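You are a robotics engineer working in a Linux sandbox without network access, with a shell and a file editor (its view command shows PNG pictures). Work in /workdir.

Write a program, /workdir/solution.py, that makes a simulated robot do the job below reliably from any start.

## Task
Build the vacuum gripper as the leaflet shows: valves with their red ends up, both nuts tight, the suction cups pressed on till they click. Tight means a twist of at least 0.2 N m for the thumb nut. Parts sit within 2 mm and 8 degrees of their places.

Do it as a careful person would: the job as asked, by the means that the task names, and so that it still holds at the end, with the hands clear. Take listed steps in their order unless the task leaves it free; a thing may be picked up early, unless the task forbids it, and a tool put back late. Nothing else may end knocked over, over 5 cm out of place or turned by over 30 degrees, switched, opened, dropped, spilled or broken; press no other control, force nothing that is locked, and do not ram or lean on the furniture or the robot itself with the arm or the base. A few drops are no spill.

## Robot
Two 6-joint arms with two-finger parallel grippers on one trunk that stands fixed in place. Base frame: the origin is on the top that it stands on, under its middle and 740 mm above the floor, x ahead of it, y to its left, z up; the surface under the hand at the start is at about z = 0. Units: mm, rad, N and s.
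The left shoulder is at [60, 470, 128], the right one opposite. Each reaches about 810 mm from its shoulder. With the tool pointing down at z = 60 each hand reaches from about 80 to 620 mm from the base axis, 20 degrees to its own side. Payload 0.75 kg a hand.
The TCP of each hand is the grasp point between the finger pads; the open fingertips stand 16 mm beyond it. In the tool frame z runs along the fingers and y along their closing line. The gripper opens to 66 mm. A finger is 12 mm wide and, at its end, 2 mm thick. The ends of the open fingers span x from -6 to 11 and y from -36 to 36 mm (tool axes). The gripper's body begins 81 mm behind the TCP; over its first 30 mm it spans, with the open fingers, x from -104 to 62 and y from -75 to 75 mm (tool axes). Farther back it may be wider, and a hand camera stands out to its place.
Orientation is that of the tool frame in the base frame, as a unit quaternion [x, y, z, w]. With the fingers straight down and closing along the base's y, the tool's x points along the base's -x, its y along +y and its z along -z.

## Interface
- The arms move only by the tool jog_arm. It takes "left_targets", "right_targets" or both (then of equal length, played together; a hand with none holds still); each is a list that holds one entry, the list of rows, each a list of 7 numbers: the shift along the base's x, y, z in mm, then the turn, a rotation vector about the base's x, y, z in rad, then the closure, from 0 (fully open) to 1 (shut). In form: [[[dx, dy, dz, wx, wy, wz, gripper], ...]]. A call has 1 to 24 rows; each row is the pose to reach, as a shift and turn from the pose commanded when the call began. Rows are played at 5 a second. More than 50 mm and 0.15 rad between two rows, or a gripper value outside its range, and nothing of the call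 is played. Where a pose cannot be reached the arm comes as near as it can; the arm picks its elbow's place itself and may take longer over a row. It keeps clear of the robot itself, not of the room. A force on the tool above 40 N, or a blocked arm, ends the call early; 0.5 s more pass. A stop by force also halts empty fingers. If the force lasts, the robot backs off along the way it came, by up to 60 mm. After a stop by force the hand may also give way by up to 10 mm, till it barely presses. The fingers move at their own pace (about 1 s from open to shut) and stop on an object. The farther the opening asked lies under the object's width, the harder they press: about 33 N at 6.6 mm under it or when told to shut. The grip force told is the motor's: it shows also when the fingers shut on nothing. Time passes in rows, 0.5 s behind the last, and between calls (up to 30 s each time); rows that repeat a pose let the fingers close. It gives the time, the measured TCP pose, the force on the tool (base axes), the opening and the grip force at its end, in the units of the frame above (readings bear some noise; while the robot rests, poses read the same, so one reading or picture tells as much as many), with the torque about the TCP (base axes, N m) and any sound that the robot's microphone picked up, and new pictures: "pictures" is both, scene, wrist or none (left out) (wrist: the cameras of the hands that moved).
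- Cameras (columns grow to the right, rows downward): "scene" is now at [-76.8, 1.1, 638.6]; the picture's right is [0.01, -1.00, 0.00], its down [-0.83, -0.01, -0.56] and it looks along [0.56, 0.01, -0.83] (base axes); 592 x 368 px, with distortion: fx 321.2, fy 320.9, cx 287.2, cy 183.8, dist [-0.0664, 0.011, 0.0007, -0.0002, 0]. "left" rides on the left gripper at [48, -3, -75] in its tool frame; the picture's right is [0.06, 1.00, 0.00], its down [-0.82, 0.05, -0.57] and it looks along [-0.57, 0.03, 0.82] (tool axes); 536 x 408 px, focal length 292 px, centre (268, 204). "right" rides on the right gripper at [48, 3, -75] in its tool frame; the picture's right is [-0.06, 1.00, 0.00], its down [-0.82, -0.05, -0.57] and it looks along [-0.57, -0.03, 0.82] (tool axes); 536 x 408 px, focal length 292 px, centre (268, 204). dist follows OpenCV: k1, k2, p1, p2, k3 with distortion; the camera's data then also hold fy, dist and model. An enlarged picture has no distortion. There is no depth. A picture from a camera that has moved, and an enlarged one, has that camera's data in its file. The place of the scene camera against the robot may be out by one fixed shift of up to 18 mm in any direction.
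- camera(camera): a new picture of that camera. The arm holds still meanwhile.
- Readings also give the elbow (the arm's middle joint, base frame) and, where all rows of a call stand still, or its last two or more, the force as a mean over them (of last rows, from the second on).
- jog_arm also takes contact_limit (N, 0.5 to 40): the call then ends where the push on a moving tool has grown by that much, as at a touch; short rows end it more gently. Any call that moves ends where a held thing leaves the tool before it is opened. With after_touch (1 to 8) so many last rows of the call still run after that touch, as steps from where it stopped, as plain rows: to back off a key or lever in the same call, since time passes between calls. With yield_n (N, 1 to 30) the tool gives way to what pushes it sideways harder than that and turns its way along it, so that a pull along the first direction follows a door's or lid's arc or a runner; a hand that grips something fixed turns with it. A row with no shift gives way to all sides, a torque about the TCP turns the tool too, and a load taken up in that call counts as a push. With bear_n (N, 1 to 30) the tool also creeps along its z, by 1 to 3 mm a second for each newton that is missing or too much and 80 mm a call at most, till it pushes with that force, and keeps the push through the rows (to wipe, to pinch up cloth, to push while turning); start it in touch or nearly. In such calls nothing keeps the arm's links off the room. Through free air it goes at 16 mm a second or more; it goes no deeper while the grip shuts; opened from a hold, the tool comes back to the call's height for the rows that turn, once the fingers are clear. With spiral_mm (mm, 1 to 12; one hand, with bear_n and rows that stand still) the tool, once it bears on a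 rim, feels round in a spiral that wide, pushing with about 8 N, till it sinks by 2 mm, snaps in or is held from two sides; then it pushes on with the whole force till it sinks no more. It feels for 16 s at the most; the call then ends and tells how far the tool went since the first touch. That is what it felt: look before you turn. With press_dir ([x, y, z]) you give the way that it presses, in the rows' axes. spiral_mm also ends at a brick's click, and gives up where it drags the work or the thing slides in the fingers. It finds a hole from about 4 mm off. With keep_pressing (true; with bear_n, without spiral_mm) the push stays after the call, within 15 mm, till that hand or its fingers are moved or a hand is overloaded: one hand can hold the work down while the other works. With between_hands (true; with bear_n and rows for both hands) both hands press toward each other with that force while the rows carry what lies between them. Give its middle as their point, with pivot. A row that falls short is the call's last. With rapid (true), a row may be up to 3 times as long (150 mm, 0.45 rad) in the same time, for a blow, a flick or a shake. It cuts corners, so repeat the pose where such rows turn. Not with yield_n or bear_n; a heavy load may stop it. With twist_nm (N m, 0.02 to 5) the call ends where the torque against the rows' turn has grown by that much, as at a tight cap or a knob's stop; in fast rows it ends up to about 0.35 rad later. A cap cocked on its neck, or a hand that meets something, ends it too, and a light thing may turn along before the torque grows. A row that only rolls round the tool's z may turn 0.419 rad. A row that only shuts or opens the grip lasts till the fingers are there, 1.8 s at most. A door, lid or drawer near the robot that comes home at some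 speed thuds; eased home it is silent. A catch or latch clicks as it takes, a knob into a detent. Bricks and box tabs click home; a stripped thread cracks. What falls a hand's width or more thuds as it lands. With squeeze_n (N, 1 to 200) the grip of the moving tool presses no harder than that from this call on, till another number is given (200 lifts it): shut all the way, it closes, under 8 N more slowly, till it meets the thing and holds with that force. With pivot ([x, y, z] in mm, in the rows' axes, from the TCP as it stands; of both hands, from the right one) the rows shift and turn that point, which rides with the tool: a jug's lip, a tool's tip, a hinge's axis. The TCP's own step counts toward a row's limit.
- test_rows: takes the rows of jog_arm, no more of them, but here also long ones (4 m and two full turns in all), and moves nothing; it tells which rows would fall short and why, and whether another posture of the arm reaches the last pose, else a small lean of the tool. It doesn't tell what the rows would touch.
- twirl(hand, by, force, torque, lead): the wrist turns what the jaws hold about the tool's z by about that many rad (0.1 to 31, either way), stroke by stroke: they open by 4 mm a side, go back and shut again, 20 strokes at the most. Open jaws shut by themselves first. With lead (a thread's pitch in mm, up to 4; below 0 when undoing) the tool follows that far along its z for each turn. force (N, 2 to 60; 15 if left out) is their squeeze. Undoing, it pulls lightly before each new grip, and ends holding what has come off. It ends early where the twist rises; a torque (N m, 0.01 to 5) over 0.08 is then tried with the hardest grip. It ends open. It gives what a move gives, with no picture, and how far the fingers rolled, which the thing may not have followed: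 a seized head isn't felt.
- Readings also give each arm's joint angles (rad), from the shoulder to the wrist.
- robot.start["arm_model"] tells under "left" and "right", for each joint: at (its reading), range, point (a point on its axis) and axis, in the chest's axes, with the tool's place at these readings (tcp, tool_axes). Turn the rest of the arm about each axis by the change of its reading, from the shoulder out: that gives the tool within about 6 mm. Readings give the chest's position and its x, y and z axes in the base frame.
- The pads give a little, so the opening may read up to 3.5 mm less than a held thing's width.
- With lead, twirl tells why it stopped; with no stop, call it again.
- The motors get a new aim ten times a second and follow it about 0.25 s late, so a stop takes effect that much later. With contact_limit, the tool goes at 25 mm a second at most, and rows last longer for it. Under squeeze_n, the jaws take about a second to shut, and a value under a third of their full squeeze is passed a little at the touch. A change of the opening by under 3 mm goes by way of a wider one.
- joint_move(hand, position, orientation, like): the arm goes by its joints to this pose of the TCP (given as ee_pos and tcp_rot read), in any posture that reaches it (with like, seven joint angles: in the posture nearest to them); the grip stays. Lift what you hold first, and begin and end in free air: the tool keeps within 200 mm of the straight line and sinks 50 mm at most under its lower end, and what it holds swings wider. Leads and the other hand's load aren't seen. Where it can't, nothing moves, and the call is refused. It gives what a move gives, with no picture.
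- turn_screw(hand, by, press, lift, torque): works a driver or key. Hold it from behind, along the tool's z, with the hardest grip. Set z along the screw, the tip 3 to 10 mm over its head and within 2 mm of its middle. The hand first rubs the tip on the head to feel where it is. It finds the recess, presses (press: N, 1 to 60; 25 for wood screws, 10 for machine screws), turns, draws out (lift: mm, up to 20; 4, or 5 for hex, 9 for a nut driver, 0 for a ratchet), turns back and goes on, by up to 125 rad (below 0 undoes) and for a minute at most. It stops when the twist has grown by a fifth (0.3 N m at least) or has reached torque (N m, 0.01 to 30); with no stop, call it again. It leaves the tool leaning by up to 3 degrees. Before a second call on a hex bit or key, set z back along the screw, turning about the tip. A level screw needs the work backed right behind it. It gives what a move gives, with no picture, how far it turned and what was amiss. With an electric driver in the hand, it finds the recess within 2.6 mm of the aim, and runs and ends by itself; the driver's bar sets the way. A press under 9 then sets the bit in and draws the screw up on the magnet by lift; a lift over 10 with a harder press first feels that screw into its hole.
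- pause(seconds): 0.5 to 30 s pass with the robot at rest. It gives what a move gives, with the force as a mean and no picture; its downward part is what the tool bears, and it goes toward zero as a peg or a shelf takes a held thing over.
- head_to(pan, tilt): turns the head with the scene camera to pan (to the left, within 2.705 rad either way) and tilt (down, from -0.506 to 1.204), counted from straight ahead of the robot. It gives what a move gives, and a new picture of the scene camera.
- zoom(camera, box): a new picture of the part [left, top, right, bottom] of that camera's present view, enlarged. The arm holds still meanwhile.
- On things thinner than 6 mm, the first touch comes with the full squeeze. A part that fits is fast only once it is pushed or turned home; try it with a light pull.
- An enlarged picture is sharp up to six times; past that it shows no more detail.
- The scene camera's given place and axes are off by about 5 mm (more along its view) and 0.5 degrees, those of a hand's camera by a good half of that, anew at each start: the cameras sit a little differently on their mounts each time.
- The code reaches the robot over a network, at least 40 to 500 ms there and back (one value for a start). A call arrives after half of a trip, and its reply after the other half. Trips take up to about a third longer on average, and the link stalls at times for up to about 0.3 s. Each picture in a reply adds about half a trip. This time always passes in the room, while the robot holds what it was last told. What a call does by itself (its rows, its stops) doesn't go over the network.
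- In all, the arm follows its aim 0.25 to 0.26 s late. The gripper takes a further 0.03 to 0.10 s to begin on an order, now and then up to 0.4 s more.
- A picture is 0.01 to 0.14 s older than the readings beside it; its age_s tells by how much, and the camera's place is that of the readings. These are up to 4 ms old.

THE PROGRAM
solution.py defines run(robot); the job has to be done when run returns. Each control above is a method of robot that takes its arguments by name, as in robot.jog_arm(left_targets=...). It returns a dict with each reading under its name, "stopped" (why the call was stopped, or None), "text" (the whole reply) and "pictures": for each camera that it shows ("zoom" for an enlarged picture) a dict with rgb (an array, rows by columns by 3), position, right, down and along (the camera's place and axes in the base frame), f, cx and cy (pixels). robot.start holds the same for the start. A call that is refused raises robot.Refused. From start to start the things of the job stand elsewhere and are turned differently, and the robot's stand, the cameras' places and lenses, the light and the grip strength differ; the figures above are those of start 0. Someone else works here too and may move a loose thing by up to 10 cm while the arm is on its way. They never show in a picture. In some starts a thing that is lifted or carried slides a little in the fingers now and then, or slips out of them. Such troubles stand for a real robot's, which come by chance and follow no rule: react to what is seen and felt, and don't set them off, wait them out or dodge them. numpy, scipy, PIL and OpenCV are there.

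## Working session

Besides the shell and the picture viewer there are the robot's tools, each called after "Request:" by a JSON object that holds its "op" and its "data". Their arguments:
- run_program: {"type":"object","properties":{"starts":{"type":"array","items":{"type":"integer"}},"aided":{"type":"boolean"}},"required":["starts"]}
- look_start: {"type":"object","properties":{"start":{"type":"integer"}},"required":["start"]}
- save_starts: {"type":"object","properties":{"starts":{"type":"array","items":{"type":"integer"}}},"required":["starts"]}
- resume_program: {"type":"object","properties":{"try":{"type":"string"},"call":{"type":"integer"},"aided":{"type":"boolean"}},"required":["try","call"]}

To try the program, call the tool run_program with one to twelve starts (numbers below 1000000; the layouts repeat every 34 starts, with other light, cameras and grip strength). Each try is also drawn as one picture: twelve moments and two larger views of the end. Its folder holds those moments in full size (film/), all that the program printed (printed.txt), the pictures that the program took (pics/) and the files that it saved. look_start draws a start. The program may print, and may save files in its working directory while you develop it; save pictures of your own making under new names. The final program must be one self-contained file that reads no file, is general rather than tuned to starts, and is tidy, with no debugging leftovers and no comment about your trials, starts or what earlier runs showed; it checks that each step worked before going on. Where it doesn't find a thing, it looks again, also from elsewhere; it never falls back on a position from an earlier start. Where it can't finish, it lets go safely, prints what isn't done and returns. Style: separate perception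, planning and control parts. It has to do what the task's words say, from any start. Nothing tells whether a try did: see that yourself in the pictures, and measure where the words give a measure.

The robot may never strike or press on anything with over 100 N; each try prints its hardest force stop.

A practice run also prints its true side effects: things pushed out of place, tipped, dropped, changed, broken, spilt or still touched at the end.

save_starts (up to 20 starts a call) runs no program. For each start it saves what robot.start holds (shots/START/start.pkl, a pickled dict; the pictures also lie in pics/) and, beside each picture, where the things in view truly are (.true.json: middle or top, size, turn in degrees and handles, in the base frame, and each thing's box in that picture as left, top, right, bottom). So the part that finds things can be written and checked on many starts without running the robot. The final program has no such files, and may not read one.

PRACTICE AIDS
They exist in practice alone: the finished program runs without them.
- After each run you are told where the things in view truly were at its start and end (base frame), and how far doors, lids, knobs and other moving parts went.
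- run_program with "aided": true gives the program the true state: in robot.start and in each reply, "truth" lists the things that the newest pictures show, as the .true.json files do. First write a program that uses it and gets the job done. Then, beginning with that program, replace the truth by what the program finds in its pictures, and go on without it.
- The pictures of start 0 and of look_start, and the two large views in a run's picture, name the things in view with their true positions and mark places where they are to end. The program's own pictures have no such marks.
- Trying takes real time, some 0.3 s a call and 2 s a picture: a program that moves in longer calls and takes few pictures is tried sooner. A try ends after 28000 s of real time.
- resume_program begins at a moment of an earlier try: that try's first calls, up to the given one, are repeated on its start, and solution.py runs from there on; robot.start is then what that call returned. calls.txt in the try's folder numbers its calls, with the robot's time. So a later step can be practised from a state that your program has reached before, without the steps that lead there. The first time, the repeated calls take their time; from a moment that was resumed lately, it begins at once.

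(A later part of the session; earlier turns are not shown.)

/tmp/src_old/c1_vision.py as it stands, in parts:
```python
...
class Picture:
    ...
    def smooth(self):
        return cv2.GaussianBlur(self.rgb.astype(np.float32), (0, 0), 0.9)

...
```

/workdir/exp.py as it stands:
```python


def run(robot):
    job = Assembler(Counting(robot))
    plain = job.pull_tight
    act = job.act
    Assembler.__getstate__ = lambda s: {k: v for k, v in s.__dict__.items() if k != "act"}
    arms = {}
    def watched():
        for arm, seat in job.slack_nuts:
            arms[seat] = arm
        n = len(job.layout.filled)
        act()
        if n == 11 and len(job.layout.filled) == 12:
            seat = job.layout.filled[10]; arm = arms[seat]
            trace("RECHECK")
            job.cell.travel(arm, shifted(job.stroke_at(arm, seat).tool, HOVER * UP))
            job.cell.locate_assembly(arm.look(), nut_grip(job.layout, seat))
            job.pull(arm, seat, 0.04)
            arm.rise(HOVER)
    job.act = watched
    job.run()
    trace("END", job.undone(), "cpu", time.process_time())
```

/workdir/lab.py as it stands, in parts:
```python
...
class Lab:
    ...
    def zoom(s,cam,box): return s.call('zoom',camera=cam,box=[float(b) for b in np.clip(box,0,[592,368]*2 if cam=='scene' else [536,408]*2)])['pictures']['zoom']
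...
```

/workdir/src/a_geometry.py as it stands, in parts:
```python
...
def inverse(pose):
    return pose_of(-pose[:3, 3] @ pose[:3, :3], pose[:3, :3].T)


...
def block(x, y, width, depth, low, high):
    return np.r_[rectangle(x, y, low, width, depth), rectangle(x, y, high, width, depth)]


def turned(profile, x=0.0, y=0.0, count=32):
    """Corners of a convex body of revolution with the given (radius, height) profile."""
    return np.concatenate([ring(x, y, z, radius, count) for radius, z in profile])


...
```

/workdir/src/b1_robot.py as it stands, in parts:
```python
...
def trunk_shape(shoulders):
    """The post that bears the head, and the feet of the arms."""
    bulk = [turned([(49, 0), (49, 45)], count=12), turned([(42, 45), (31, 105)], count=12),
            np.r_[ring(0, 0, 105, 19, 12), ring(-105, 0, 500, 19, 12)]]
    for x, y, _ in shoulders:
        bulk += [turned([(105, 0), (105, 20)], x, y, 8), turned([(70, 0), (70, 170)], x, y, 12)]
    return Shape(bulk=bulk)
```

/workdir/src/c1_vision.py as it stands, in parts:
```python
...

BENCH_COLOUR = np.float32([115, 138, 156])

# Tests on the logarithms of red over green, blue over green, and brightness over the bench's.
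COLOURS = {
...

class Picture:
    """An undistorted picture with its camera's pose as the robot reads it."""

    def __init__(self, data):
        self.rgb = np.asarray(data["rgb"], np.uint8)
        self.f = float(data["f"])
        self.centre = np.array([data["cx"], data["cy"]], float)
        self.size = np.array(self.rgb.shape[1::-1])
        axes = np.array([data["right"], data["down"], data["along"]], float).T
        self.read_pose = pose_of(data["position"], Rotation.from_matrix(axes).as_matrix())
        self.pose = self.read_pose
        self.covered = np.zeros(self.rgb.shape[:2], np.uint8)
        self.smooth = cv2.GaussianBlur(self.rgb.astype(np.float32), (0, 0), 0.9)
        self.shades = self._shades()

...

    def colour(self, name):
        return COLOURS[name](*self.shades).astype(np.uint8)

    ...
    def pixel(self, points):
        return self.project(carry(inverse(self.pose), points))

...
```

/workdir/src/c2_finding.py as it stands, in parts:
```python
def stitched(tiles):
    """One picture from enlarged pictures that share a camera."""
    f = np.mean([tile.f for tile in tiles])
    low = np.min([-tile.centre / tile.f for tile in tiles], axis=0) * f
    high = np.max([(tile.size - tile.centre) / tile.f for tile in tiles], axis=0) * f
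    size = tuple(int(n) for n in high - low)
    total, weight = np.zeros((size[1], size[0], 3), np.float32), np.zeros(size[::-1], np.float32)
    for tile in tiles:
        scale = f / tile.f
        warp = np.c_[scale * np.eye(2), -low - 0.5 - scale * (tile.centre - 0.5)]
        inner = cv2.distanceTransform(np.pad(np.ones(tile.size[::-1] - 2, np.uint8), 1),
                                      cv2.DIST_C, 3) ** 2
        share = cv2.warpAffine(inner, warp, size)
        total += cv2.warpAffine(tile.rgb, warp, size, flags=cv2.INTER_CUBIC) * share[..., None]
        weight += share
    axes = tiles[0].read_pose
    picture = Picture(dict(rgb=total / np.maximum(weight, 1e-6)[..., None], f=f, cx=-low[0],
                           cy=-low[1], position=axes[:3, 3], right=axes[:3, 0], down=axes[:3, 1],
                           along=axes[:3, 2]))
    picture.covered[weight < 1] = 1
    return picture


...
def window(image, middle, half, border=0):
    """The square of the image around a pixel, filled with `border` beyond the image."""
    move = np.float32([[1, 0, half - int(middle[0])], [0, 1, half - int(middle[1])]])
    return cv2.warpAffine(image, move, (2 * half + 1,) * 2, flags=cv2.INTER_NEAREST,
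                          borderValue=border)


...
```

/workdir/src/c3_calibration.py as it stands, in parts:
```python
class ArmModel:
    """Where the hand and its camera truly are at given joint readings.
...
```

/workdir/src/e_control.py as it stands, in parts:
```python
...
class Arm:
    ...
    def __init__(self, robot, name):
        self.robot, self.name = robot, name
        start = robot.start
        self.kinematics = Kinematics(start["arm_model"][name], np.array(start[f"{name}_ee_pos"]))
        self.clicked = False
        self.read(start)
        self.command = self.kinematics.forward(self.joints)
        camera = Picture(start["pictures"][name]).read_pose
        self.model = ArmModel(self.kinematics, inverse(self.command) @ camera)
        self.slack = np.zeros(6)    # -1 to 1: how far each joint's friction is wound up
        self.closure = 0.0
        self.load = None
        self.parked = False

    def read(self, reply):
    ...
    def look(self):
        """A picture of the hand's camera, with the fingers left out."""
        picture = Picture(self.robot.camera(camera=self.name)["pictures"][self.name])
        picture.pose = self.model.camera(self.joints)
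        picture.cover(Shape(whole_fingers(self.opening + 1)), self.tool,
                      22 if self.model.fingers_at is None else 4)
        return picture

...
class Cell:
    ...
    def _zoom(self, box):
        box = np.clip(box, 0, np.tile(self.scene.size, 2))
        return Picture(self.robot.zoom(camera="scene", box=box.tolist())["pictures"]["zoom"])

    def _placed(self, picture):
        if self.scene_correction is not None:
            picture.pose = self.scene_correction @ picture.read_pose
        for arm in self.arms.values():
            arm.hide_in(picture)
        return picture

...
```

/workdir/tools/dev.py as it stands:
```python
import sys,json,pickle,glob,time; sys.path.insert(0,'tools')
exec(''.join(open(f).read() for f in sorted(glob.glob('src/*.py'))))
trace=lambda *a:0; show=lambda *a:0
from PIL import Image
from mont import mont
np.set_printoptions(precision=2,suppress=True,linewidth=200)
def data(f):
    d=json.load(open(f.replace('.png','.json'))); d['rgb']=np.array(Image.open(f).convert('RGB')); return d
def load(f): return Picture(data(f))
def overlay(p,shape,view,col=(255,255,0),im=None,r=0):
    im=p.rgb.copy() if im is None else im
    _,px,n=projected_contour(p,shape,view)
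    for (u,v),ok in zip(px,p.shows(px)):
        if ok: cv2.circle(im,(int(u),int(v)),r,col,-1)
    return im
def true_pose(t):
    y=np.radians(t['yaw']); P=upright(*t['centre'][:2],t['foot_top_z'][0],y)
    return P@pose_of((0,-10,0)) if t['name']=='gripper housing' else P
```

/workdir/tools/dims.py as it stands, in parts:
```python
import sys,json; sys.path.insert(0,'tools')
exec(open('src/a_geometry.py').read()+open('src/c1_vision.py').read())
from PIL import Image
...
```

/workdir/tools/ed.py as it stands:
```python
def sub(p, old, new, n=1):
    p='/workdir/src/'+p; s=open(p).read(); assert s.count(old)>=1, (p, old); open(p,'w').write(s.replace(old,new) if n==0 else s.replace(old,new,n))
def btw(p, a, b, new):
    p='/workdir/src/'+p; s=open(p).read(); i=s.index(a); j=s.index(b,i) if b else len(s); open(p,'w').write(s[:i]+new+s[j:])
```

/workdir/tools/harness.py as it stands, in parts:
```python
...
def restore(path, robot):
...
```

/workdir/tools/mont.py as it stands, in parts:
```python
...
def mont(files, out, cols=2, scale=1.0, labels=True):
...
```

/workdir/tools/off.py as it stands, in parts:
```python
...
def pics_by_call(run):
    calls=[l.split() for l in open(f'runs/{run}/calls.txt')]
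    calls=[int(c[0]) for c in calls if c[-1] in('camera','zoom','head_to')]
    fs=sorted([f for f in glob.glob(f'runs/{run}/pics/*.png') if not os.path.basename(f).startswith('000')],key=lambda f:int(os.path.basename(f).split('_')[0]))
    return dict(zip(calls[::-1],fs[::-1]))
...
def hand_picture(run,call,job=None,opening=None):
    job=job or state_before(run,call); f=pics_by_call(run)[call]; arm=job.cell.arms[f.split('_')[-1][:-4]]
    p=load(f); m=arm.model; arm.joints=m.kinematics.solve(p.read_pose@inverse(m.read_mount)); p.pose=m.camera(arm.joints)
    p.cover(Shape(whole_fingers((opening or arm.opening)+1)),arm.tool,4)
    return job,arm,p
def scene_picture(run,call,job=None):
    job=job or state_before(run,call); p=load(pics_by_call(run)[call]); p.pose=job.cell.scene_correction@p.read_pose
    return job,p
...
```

View /workdir/v/b.png

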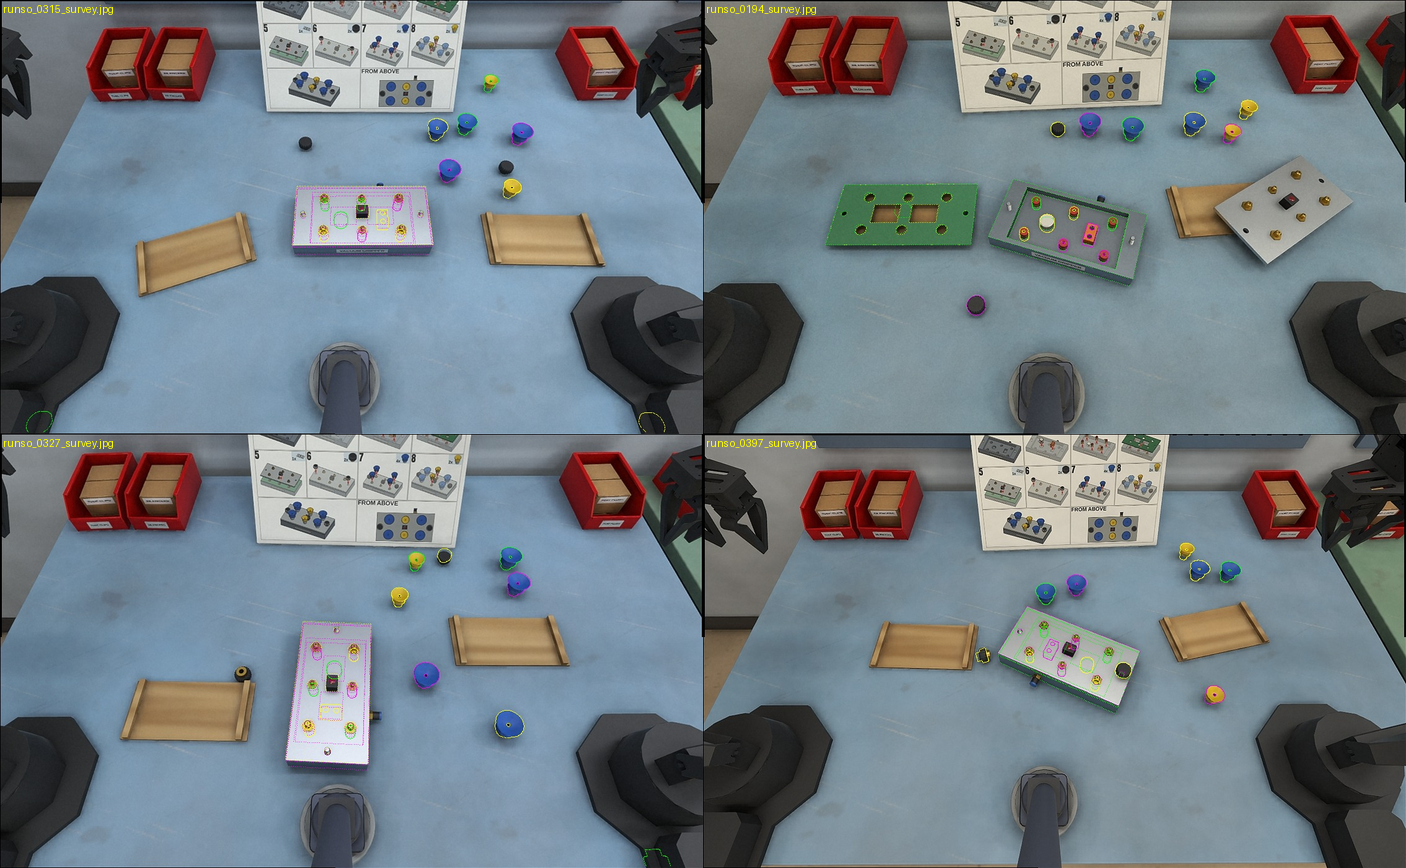

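```bash
cd /workdir
cat > /tmp/t.py <<'E'
exec(open('/workdir/tools/off.py').read())
ims=[]
for run,call in (('023_start6',54),('023_start6',269),('023_start6',401),('023_start4',314)):
    job,arm,p=hand_picture(run,call,opening=66)
    r,b,v=p.shades
    sc=lambda x,lo,hi:cv2.applyColorMap(np.uint8(np.clip((x-lo)/(hi-lo),0,1)*255),cv2.COLORMAP_JET)[...,::-1].copy()
    m=np.dstack([p.colour('pale'),p.colour('bench'),p.colour('black')])*255
    ims+=[p.rgb,sc(r-b,-.5,.3),m.astype(np.uint8)]
    print(np.round([np.median(x[60:110,200:220]) for x in (r,b,v)],2),np.round([np.median(x[200:260,240:300]) for x in (r,b,v)],2))
mont(ims,'v/a.png',6,0.45)
E
python /tmp/t.py
```

```text
[-0.1   0.03 -0.13] [-0.1   0.05 -0.06]
[-0.09  0.03 -0.08] [-0.03 -0.01  0.12]
[ 0.25 -0.39 -0.07] [-0.08  0.02 -0.49]
[ 0.17 -0.31 -0.06] [-0.17  0.12 -0.13]
```

View /workdir/v/a.png

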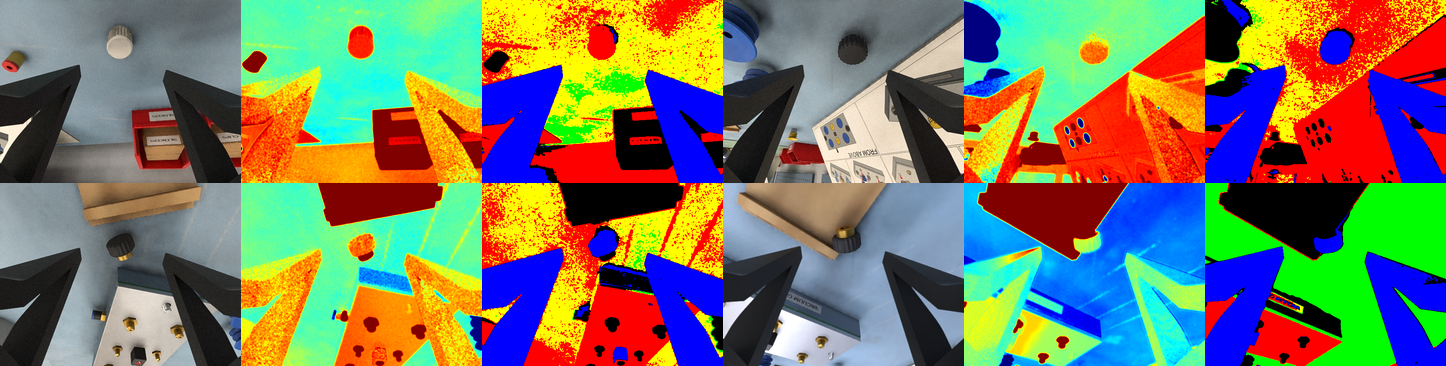

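```bash
cd /workdir && cat > /tmp/t.py <<'E'
exec(open('/workdir/tools/off.py').read())
def mode(rgb):
    some=cv2.GaussianBlur(rgb.astype(np.float32),(0,0),1.5)[::4,::4].reshape(-1,3); some=some[(some[:,1]>70)&(some.max(1)<250)]
    l=np.log(some+4); bl=l[:,2]-l[:,0]
    h,e=np.histogram(bl,np.arange(0.0,.7,.02)); h=np.convolve(h,[1,2,3,2,1],'same'); c=e[h.argmax()]+.01
    sel=abs(bl-c)<.06
    return np.median(some[sel],0),sel.mean(),c
for n in range(20):
    st=pickle.load(open(f'shots/{n}/start.pkl','rb'))
    print(n,' | '.join('%s %.2f %.2f'%(m[0].round().astype(int),m[1],m[2]) for m in (mode(st['pictures'][k]['rgb']) for k in ('scene','left','right'))))
for run in ('023_start6','023_start4','023_start1'):
  for cam in ('left','right','zoom'):
    R=[]
    for f in sorted(glob.glob(f'runs/{run}/pics/*_{cam}.png'))[::2]:
        m=mode(np.array(Image.open(f).convert('RGB'))); R.append([m[2],m[0][1],np.log(m[0][0]/m[0][1])])
    R=np.array(R); print(run,cam,len(R),np.percentile(R,[0,15,50,85,100],axis=0).T.round(2).tolist())
E
python /tmp/t.py
```

```text
0 [120 145 170] 0.61 0.35 | [122 146 169] 0.54 0.31 | [125 148 171] 0.38 0.31
1 [110 134 145] 0.64 0.25 | [ 99 117 126] 0.56 0.23 | [106 123 132] 0.40 0.21
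2 [120 148 170] 0.53 0.33 | [119 143 160] 0.50 0.29 | [129 153 169] 0.62 0.27
3 [110 129 145] 0.66 0.27 | [106 127 144] 0.49 0.29 | [118 136 151] 0.61 0.25
4 [115 141 162] 0.58 0.33 | [106 127 151] 0.71 0.35 | [117 145 168] 0.52 0.35
5 [105 124 142] 0.62 0.29 | [ 99 115 135] 0.65 0.31 | [108 127 145] 0.54 0.29
6 [119 140 151] 0.55 0.23 | [132 146 152] 0.60 0.13 | [117 152 175] 0.54 0.39
7 [119 141 149] 0.65 0.21 | [109 142 158] 0.58 0.35 | [123 142 149] 0.43 0.19
8 [141 162 176] 0.44 0.21 | [126 146 158] 0.66 0.23 | [135 149 156] 0.58 0.15
9 [141 158 172] 0.59 0.21 | [124 135 143] 0.63 0.15 | [132 154 173] 0.44 0.27
10 [131 156 170] 0.43 0.25 | [129 153 170] 0.64 0.27 | [145 170 186] 0.62 0.25
11 [125 143 152] 0.52 0.19 | [136 158 176] 0.66 0.25 | [122 145 159] 0.60 0.25
12 [101 113 122] 0.57 0.17 | [110 124 135] 0.68 0.19 | [107 117 126] 0.58 0.15
13 [140 166 176] 0.61 0.21 | [114 132 140] 0.58 0.19 | [112 134 143] 0.43 0.23
14 [118 138 147] 0.44 0.21 | [111 135 146] 0.64 0.27 | [108 129 137] 0.59 0.23
15 [140 163 173] 0.54 0.21 | [117 138 148] 0.66 0.21 | [141 168 181] 0.68 0.25
16 [129 150 167] 0.62 0.25 | [136 151 164] 0.62 0.17 | [119 141 159] 0.64 0.29
17 [134 169 200] 0.59 0.39 | [128 156 175] 0.55 0.29 | [120 140 159] 0.62 0.27
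18 [119 146 162] 0.63 0.29 | [130 149 163] 0.73 0.21 | [117 139 154] 0.61 0.27
19 [133 161 181] 0.60 0.29 | [134 151 164] 0.59 0.19 | [138 156 167] 0.51 0.19
023_start6 left 26 [[0.03, 0.03, 0.13, 0.14, 0.15], [111.0, 119.69, 138.98, 158.22, 163.46], [-0.48, -0.11, -0.1, -0.02, -0.01]]
023_start6 right 26 [[0.09, 0.26, 0.35, 0.37, 0.39], [79.29, 151.7, 168.62, 183.98, 205.42], [-0.26, -0.24, -0.24, -0.16, -0.08]]
023_start6 zoom 36 [[0.23, 0.23, 0.23, 0.23, 0.23], [125.87, 128.9, 138.1, 141.17, 142.19], [-0.17, -0.17, -0.16, -0.16, -0.15]]
023_start4 left 45 [[0.21, 0.31, 0.33, 0.35, 0.35], [115.41, 131.97, 153.55, 167.21, 179.63], [-0.55, -0.18, -0.17, -0.15, -0.07]]
023_start4 right 21 [[0.01, 0.33, 0.35, 0.35, 0.37], [141.93, 145.46, 156.64, 166.8, 226.63], [-0.23, -0.21, -0.21, -0.2, -0.03]]
023_start4 zoom 29 [[0.31, 0.31, 0.33, 0.33, 0.35], [129.16, 139.57, 147.04, 149.71, 149.89], [-0.22, -0.2, -0.2, -0.18, -0.18]]
023_start1 left 19 [[0.09, 0.1, 0.21, 0.23, 0.25], [95.24, 109.11, 127.89, 146.65, 162.27], [-0.54, -0.18, -0.16, -0.07, -0.06]]
023_start1 right 17 [[0.05, 0.12, 0.19, 0.19, 0.21], [103.99, 124.0, 131.2, 140.75, 147.57], [-0.15, -0.15, -0.14, -0.08, -0.03]]
023_start1 zoom 11 [[0.03, 0.12, 0.25, 0.27, 0.27], [105.26, 114.35, 125.45, 134.93, 144.25], [-0.53, -0.35, -0.2, -0.12, -0.04]]
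```

```bash
cd /workdir && python - <<'E'
exec(open('/workdir/tools/ed.py').read())
btw('c1_vision.py','BENCH_COLOUR =','# Tests on','BENCH_TONE = np.array([-0.18, 0.12])\n\n')
btw('c1_vision.py','class Picture:','        self.f = float','''def tones_of(rgb):
    """Logarithms of red over green, of blue over green and of the green itself."""
    red, green, blue = cv2.split(np.log(rgb + 4))
    return red - green, blue - green, green


class Picture:
    """An undistorted picture with its camera's pose as the robot reads it.
    `tone` is the bench's colour in this camera; without it, the picture has to show mostly bench.
    """

    def __init__(self, data, tone=None):
        self.rgb = np.asarray(data["rgb"], np.uint8)
''')
btw('c1_vision.py','        self.shades = self._shades()','    def colour(','''        self.tone = self._commonest_tone() if tone is None else tone
        self.shades = self._shades()

    def _commonest_tone(self):
        r, b, green = tones_of(self.smooth[::3, ::3])
        tones = np.dstack([r, b])[(green > np.log(75)) & (b > r) & (r > -0.35) & (b < 0.3)]
        counts, rs, bs = np.histogram2d(*tones.T, np.arange(-0.4, 0.4, 0.02))
        row, column = cv2.minMaxLoc(cv2.GaussianBlur(counts, (0, 0), 1.0))[3][::-1]
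        near = abs(tones - (rs[row] + 0.01, bs[column] + 0.01)).max(axis=1) < 0.05
        return np.median(tones[near], axis=0)

    def _shades(self):
        """What the colour tests take, with the camera's cast and exposure taken out."""
        r, b, green = tones_of(self.smooth)
        bench = (np.hypot(r - self.tone[0], b - self.tone[1]) < 0.05) & (green > np.log(75))
        level = np.median(green[bench]) if bench.mean() > 0.08 else np.log(145)
        r, b = (tone + float(cast) for tone, cast in zip((r, b), BENCH_TONE - self.tone))
        return r, b, np.maximum(np.maximum(r, b), 0) + green - float(level + BENCH_TONE[1])

''')
sub('c2_finding.py','along=axes[:3, 2]))','along=axes[:3, 2]), tiles[0].tone)')
sub('e_control.py','''        camera = Picture(start["pictures"][name]).read_pose
        self.model = ArmModel(self.kinematics, inverse(self.command) @ camera)
''','''        picture = Picture(start["pictures"][name])
        self.tone = picture.tone
        self.model = ArmModel(self.kinematics, inverse(self.command) @ picture.read_pose)
''')
sub('e_control.py','["pictures"][self.name])','["pictures"][self.name], self.tone)')
sub('e_control.py','''        return Picture(self.robot.zoom(camera="scene", box=box.tolist())["pictures"]["zoom"])''','''        reply = self.robot.zoom(camera="scene", box=box.tolist())
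        return Picture(reply["pictures"]["zoom"], self.scene.tone)''')
sub('b1_robot.py','''turned([(70, 0), (70, 170)], x, y, 12)]''','''turned([(70, 0), (70, 170)], x, y, 12),
                 block(x - 130, y, 150, 130, 0, 80)]''')
s=open('/workdir/tools/off.py').read()
s=s.replace("p=load(f); m=arm.model;","p=Picture(data(f),load(f'runs/{run}/pics/000_{arm.name}.png').tone); m=arm.model;")
s=s.replace("p=load(pics_by_call(run)[call]);","p=Picture(data(pics_by_call(run)[call]),load(f'runs/{run}/pics/001_scene.png').tone);")
s+='''def survey_picture(run,call):
    job=restore(f'runs/{run}/state_{call}.pkl',None); P=pics_by_call(run); tone=load(f'runs/{run}/pics/001_scene.png').tone
    job.layout.trunk=trunk_shape([a.kinematics.shoulder for a in job.cell.arms.values()])
    return job,job.cell._placed(stitched([Picture(data(P[c]),tone) for c in range(call-3,call+1)]))
'''
open('/workdir/tools/off.py','w').write(s)
E
cat > /tmp/t.py <<'E'
exec(open('/workdir/tools/off.py').read())
ims=[]
sc=lambda x,lo,hi:cv2.applyColorMap(np.uint8(np.clip((x-lo)/(hi-lo),0,1)*255),cv2.COLORMAP_JET)[...,::-1].copy()
def add(p,c,h):
    r,b,v=p.shades; w=lambda im:cv2.resize(window(im,c,h),(170,170),interpolation=cv2.INTER_NEAREST)
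    m=np.dstack([p.colour('yellow'),p.colour('wood'),p.colour('black')])*255
    ims.extend([w(p.rgb),w(sc(v,-1.6,0)),w(sc(b,-1.2,0.2)),w(m.astype(np.uint8))])
for run,call,c in (('023_start6',269,(288,105)),('023_start6',401,(268,140)),('023_start4',314,(275,125)),('023_start4',290,(275,125))):
    job,arm,p=hand_picture(run,call,opening=66); add(p,c,55)
for run,call,pt in (('023_start4',327,(213,172,10)),('023_start6',397,(259,117,14)),('023_start8',258,(510,-17,10)),('023_start2',315,(453,84,10))):
    job,p=survey_picture(run,call); add(p,p.pixel(np.array(pt,float)),30); print(p.tone)
mont(ims,'v/a.png',8,1)
E
python /tmp/t.py
```

```text
[-0.19  0.14]
[-0.15  0.07]
[-0.14  0.08]
[-0.19  0.13]
```

View /workdir/v/a.png

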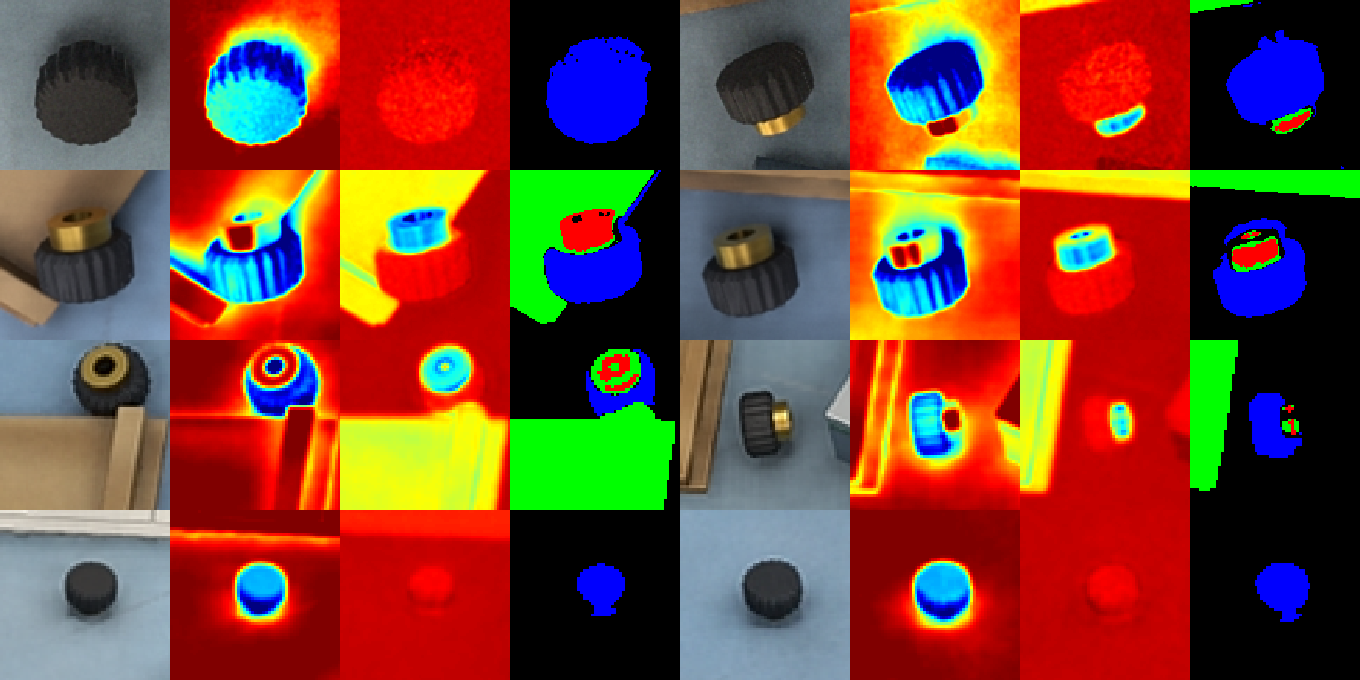

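```bash
cd /workdir && wc -l src/*.py tools/*.py && cat build.sh && cat tools/exp_full.py
```

```text
   216 src/a_geometry.py
   108 src/b1_robot.py
   131 src/b2_parts.py
   111 src/b3_layout.py
   192 src/c1_vision.py
   421 src/c2_finding.py
    88 src/c3_calibration.py
   341 src/d_planning.py
   384 src/e_control.py
   299 src/f_job.py
    20 tools/d1.py
    31 tools/d2.py
    41 tools/d3.py
    18 tools/dev.py
    37 tools/dims.py
    35 tools/dims2.py
     4 tools/ed.py
     6 tools/exp_full.py
    83 tools/exp_gasket_plate.py
    53 tools/exp_lib.py
    50 tools/geo.py
    72 tools/harness.py
    22 tools/kin.py
    17 tools/mont.py
    29 tools/off.py
    36 tools/plan_all.py
    11 tools/surv.py
    22 tools/t1.py
    69 tools/t2.py
    11 tools/t3.py
    62 tools/t4.py
    43 tools/t5.py
  3063 total
#!/bin/bash
# dev build: src + harness + lib + exp.py
cd /workdir; cat src/*.py tools/harness.py ${1:-exp.py} > solution.py; python -m py_compile solution.py


def run(robot):
    job = Assembler(Counting(robot))
    job.run()
    trace("END", job.undone(), "cpu", time.process_time())
```

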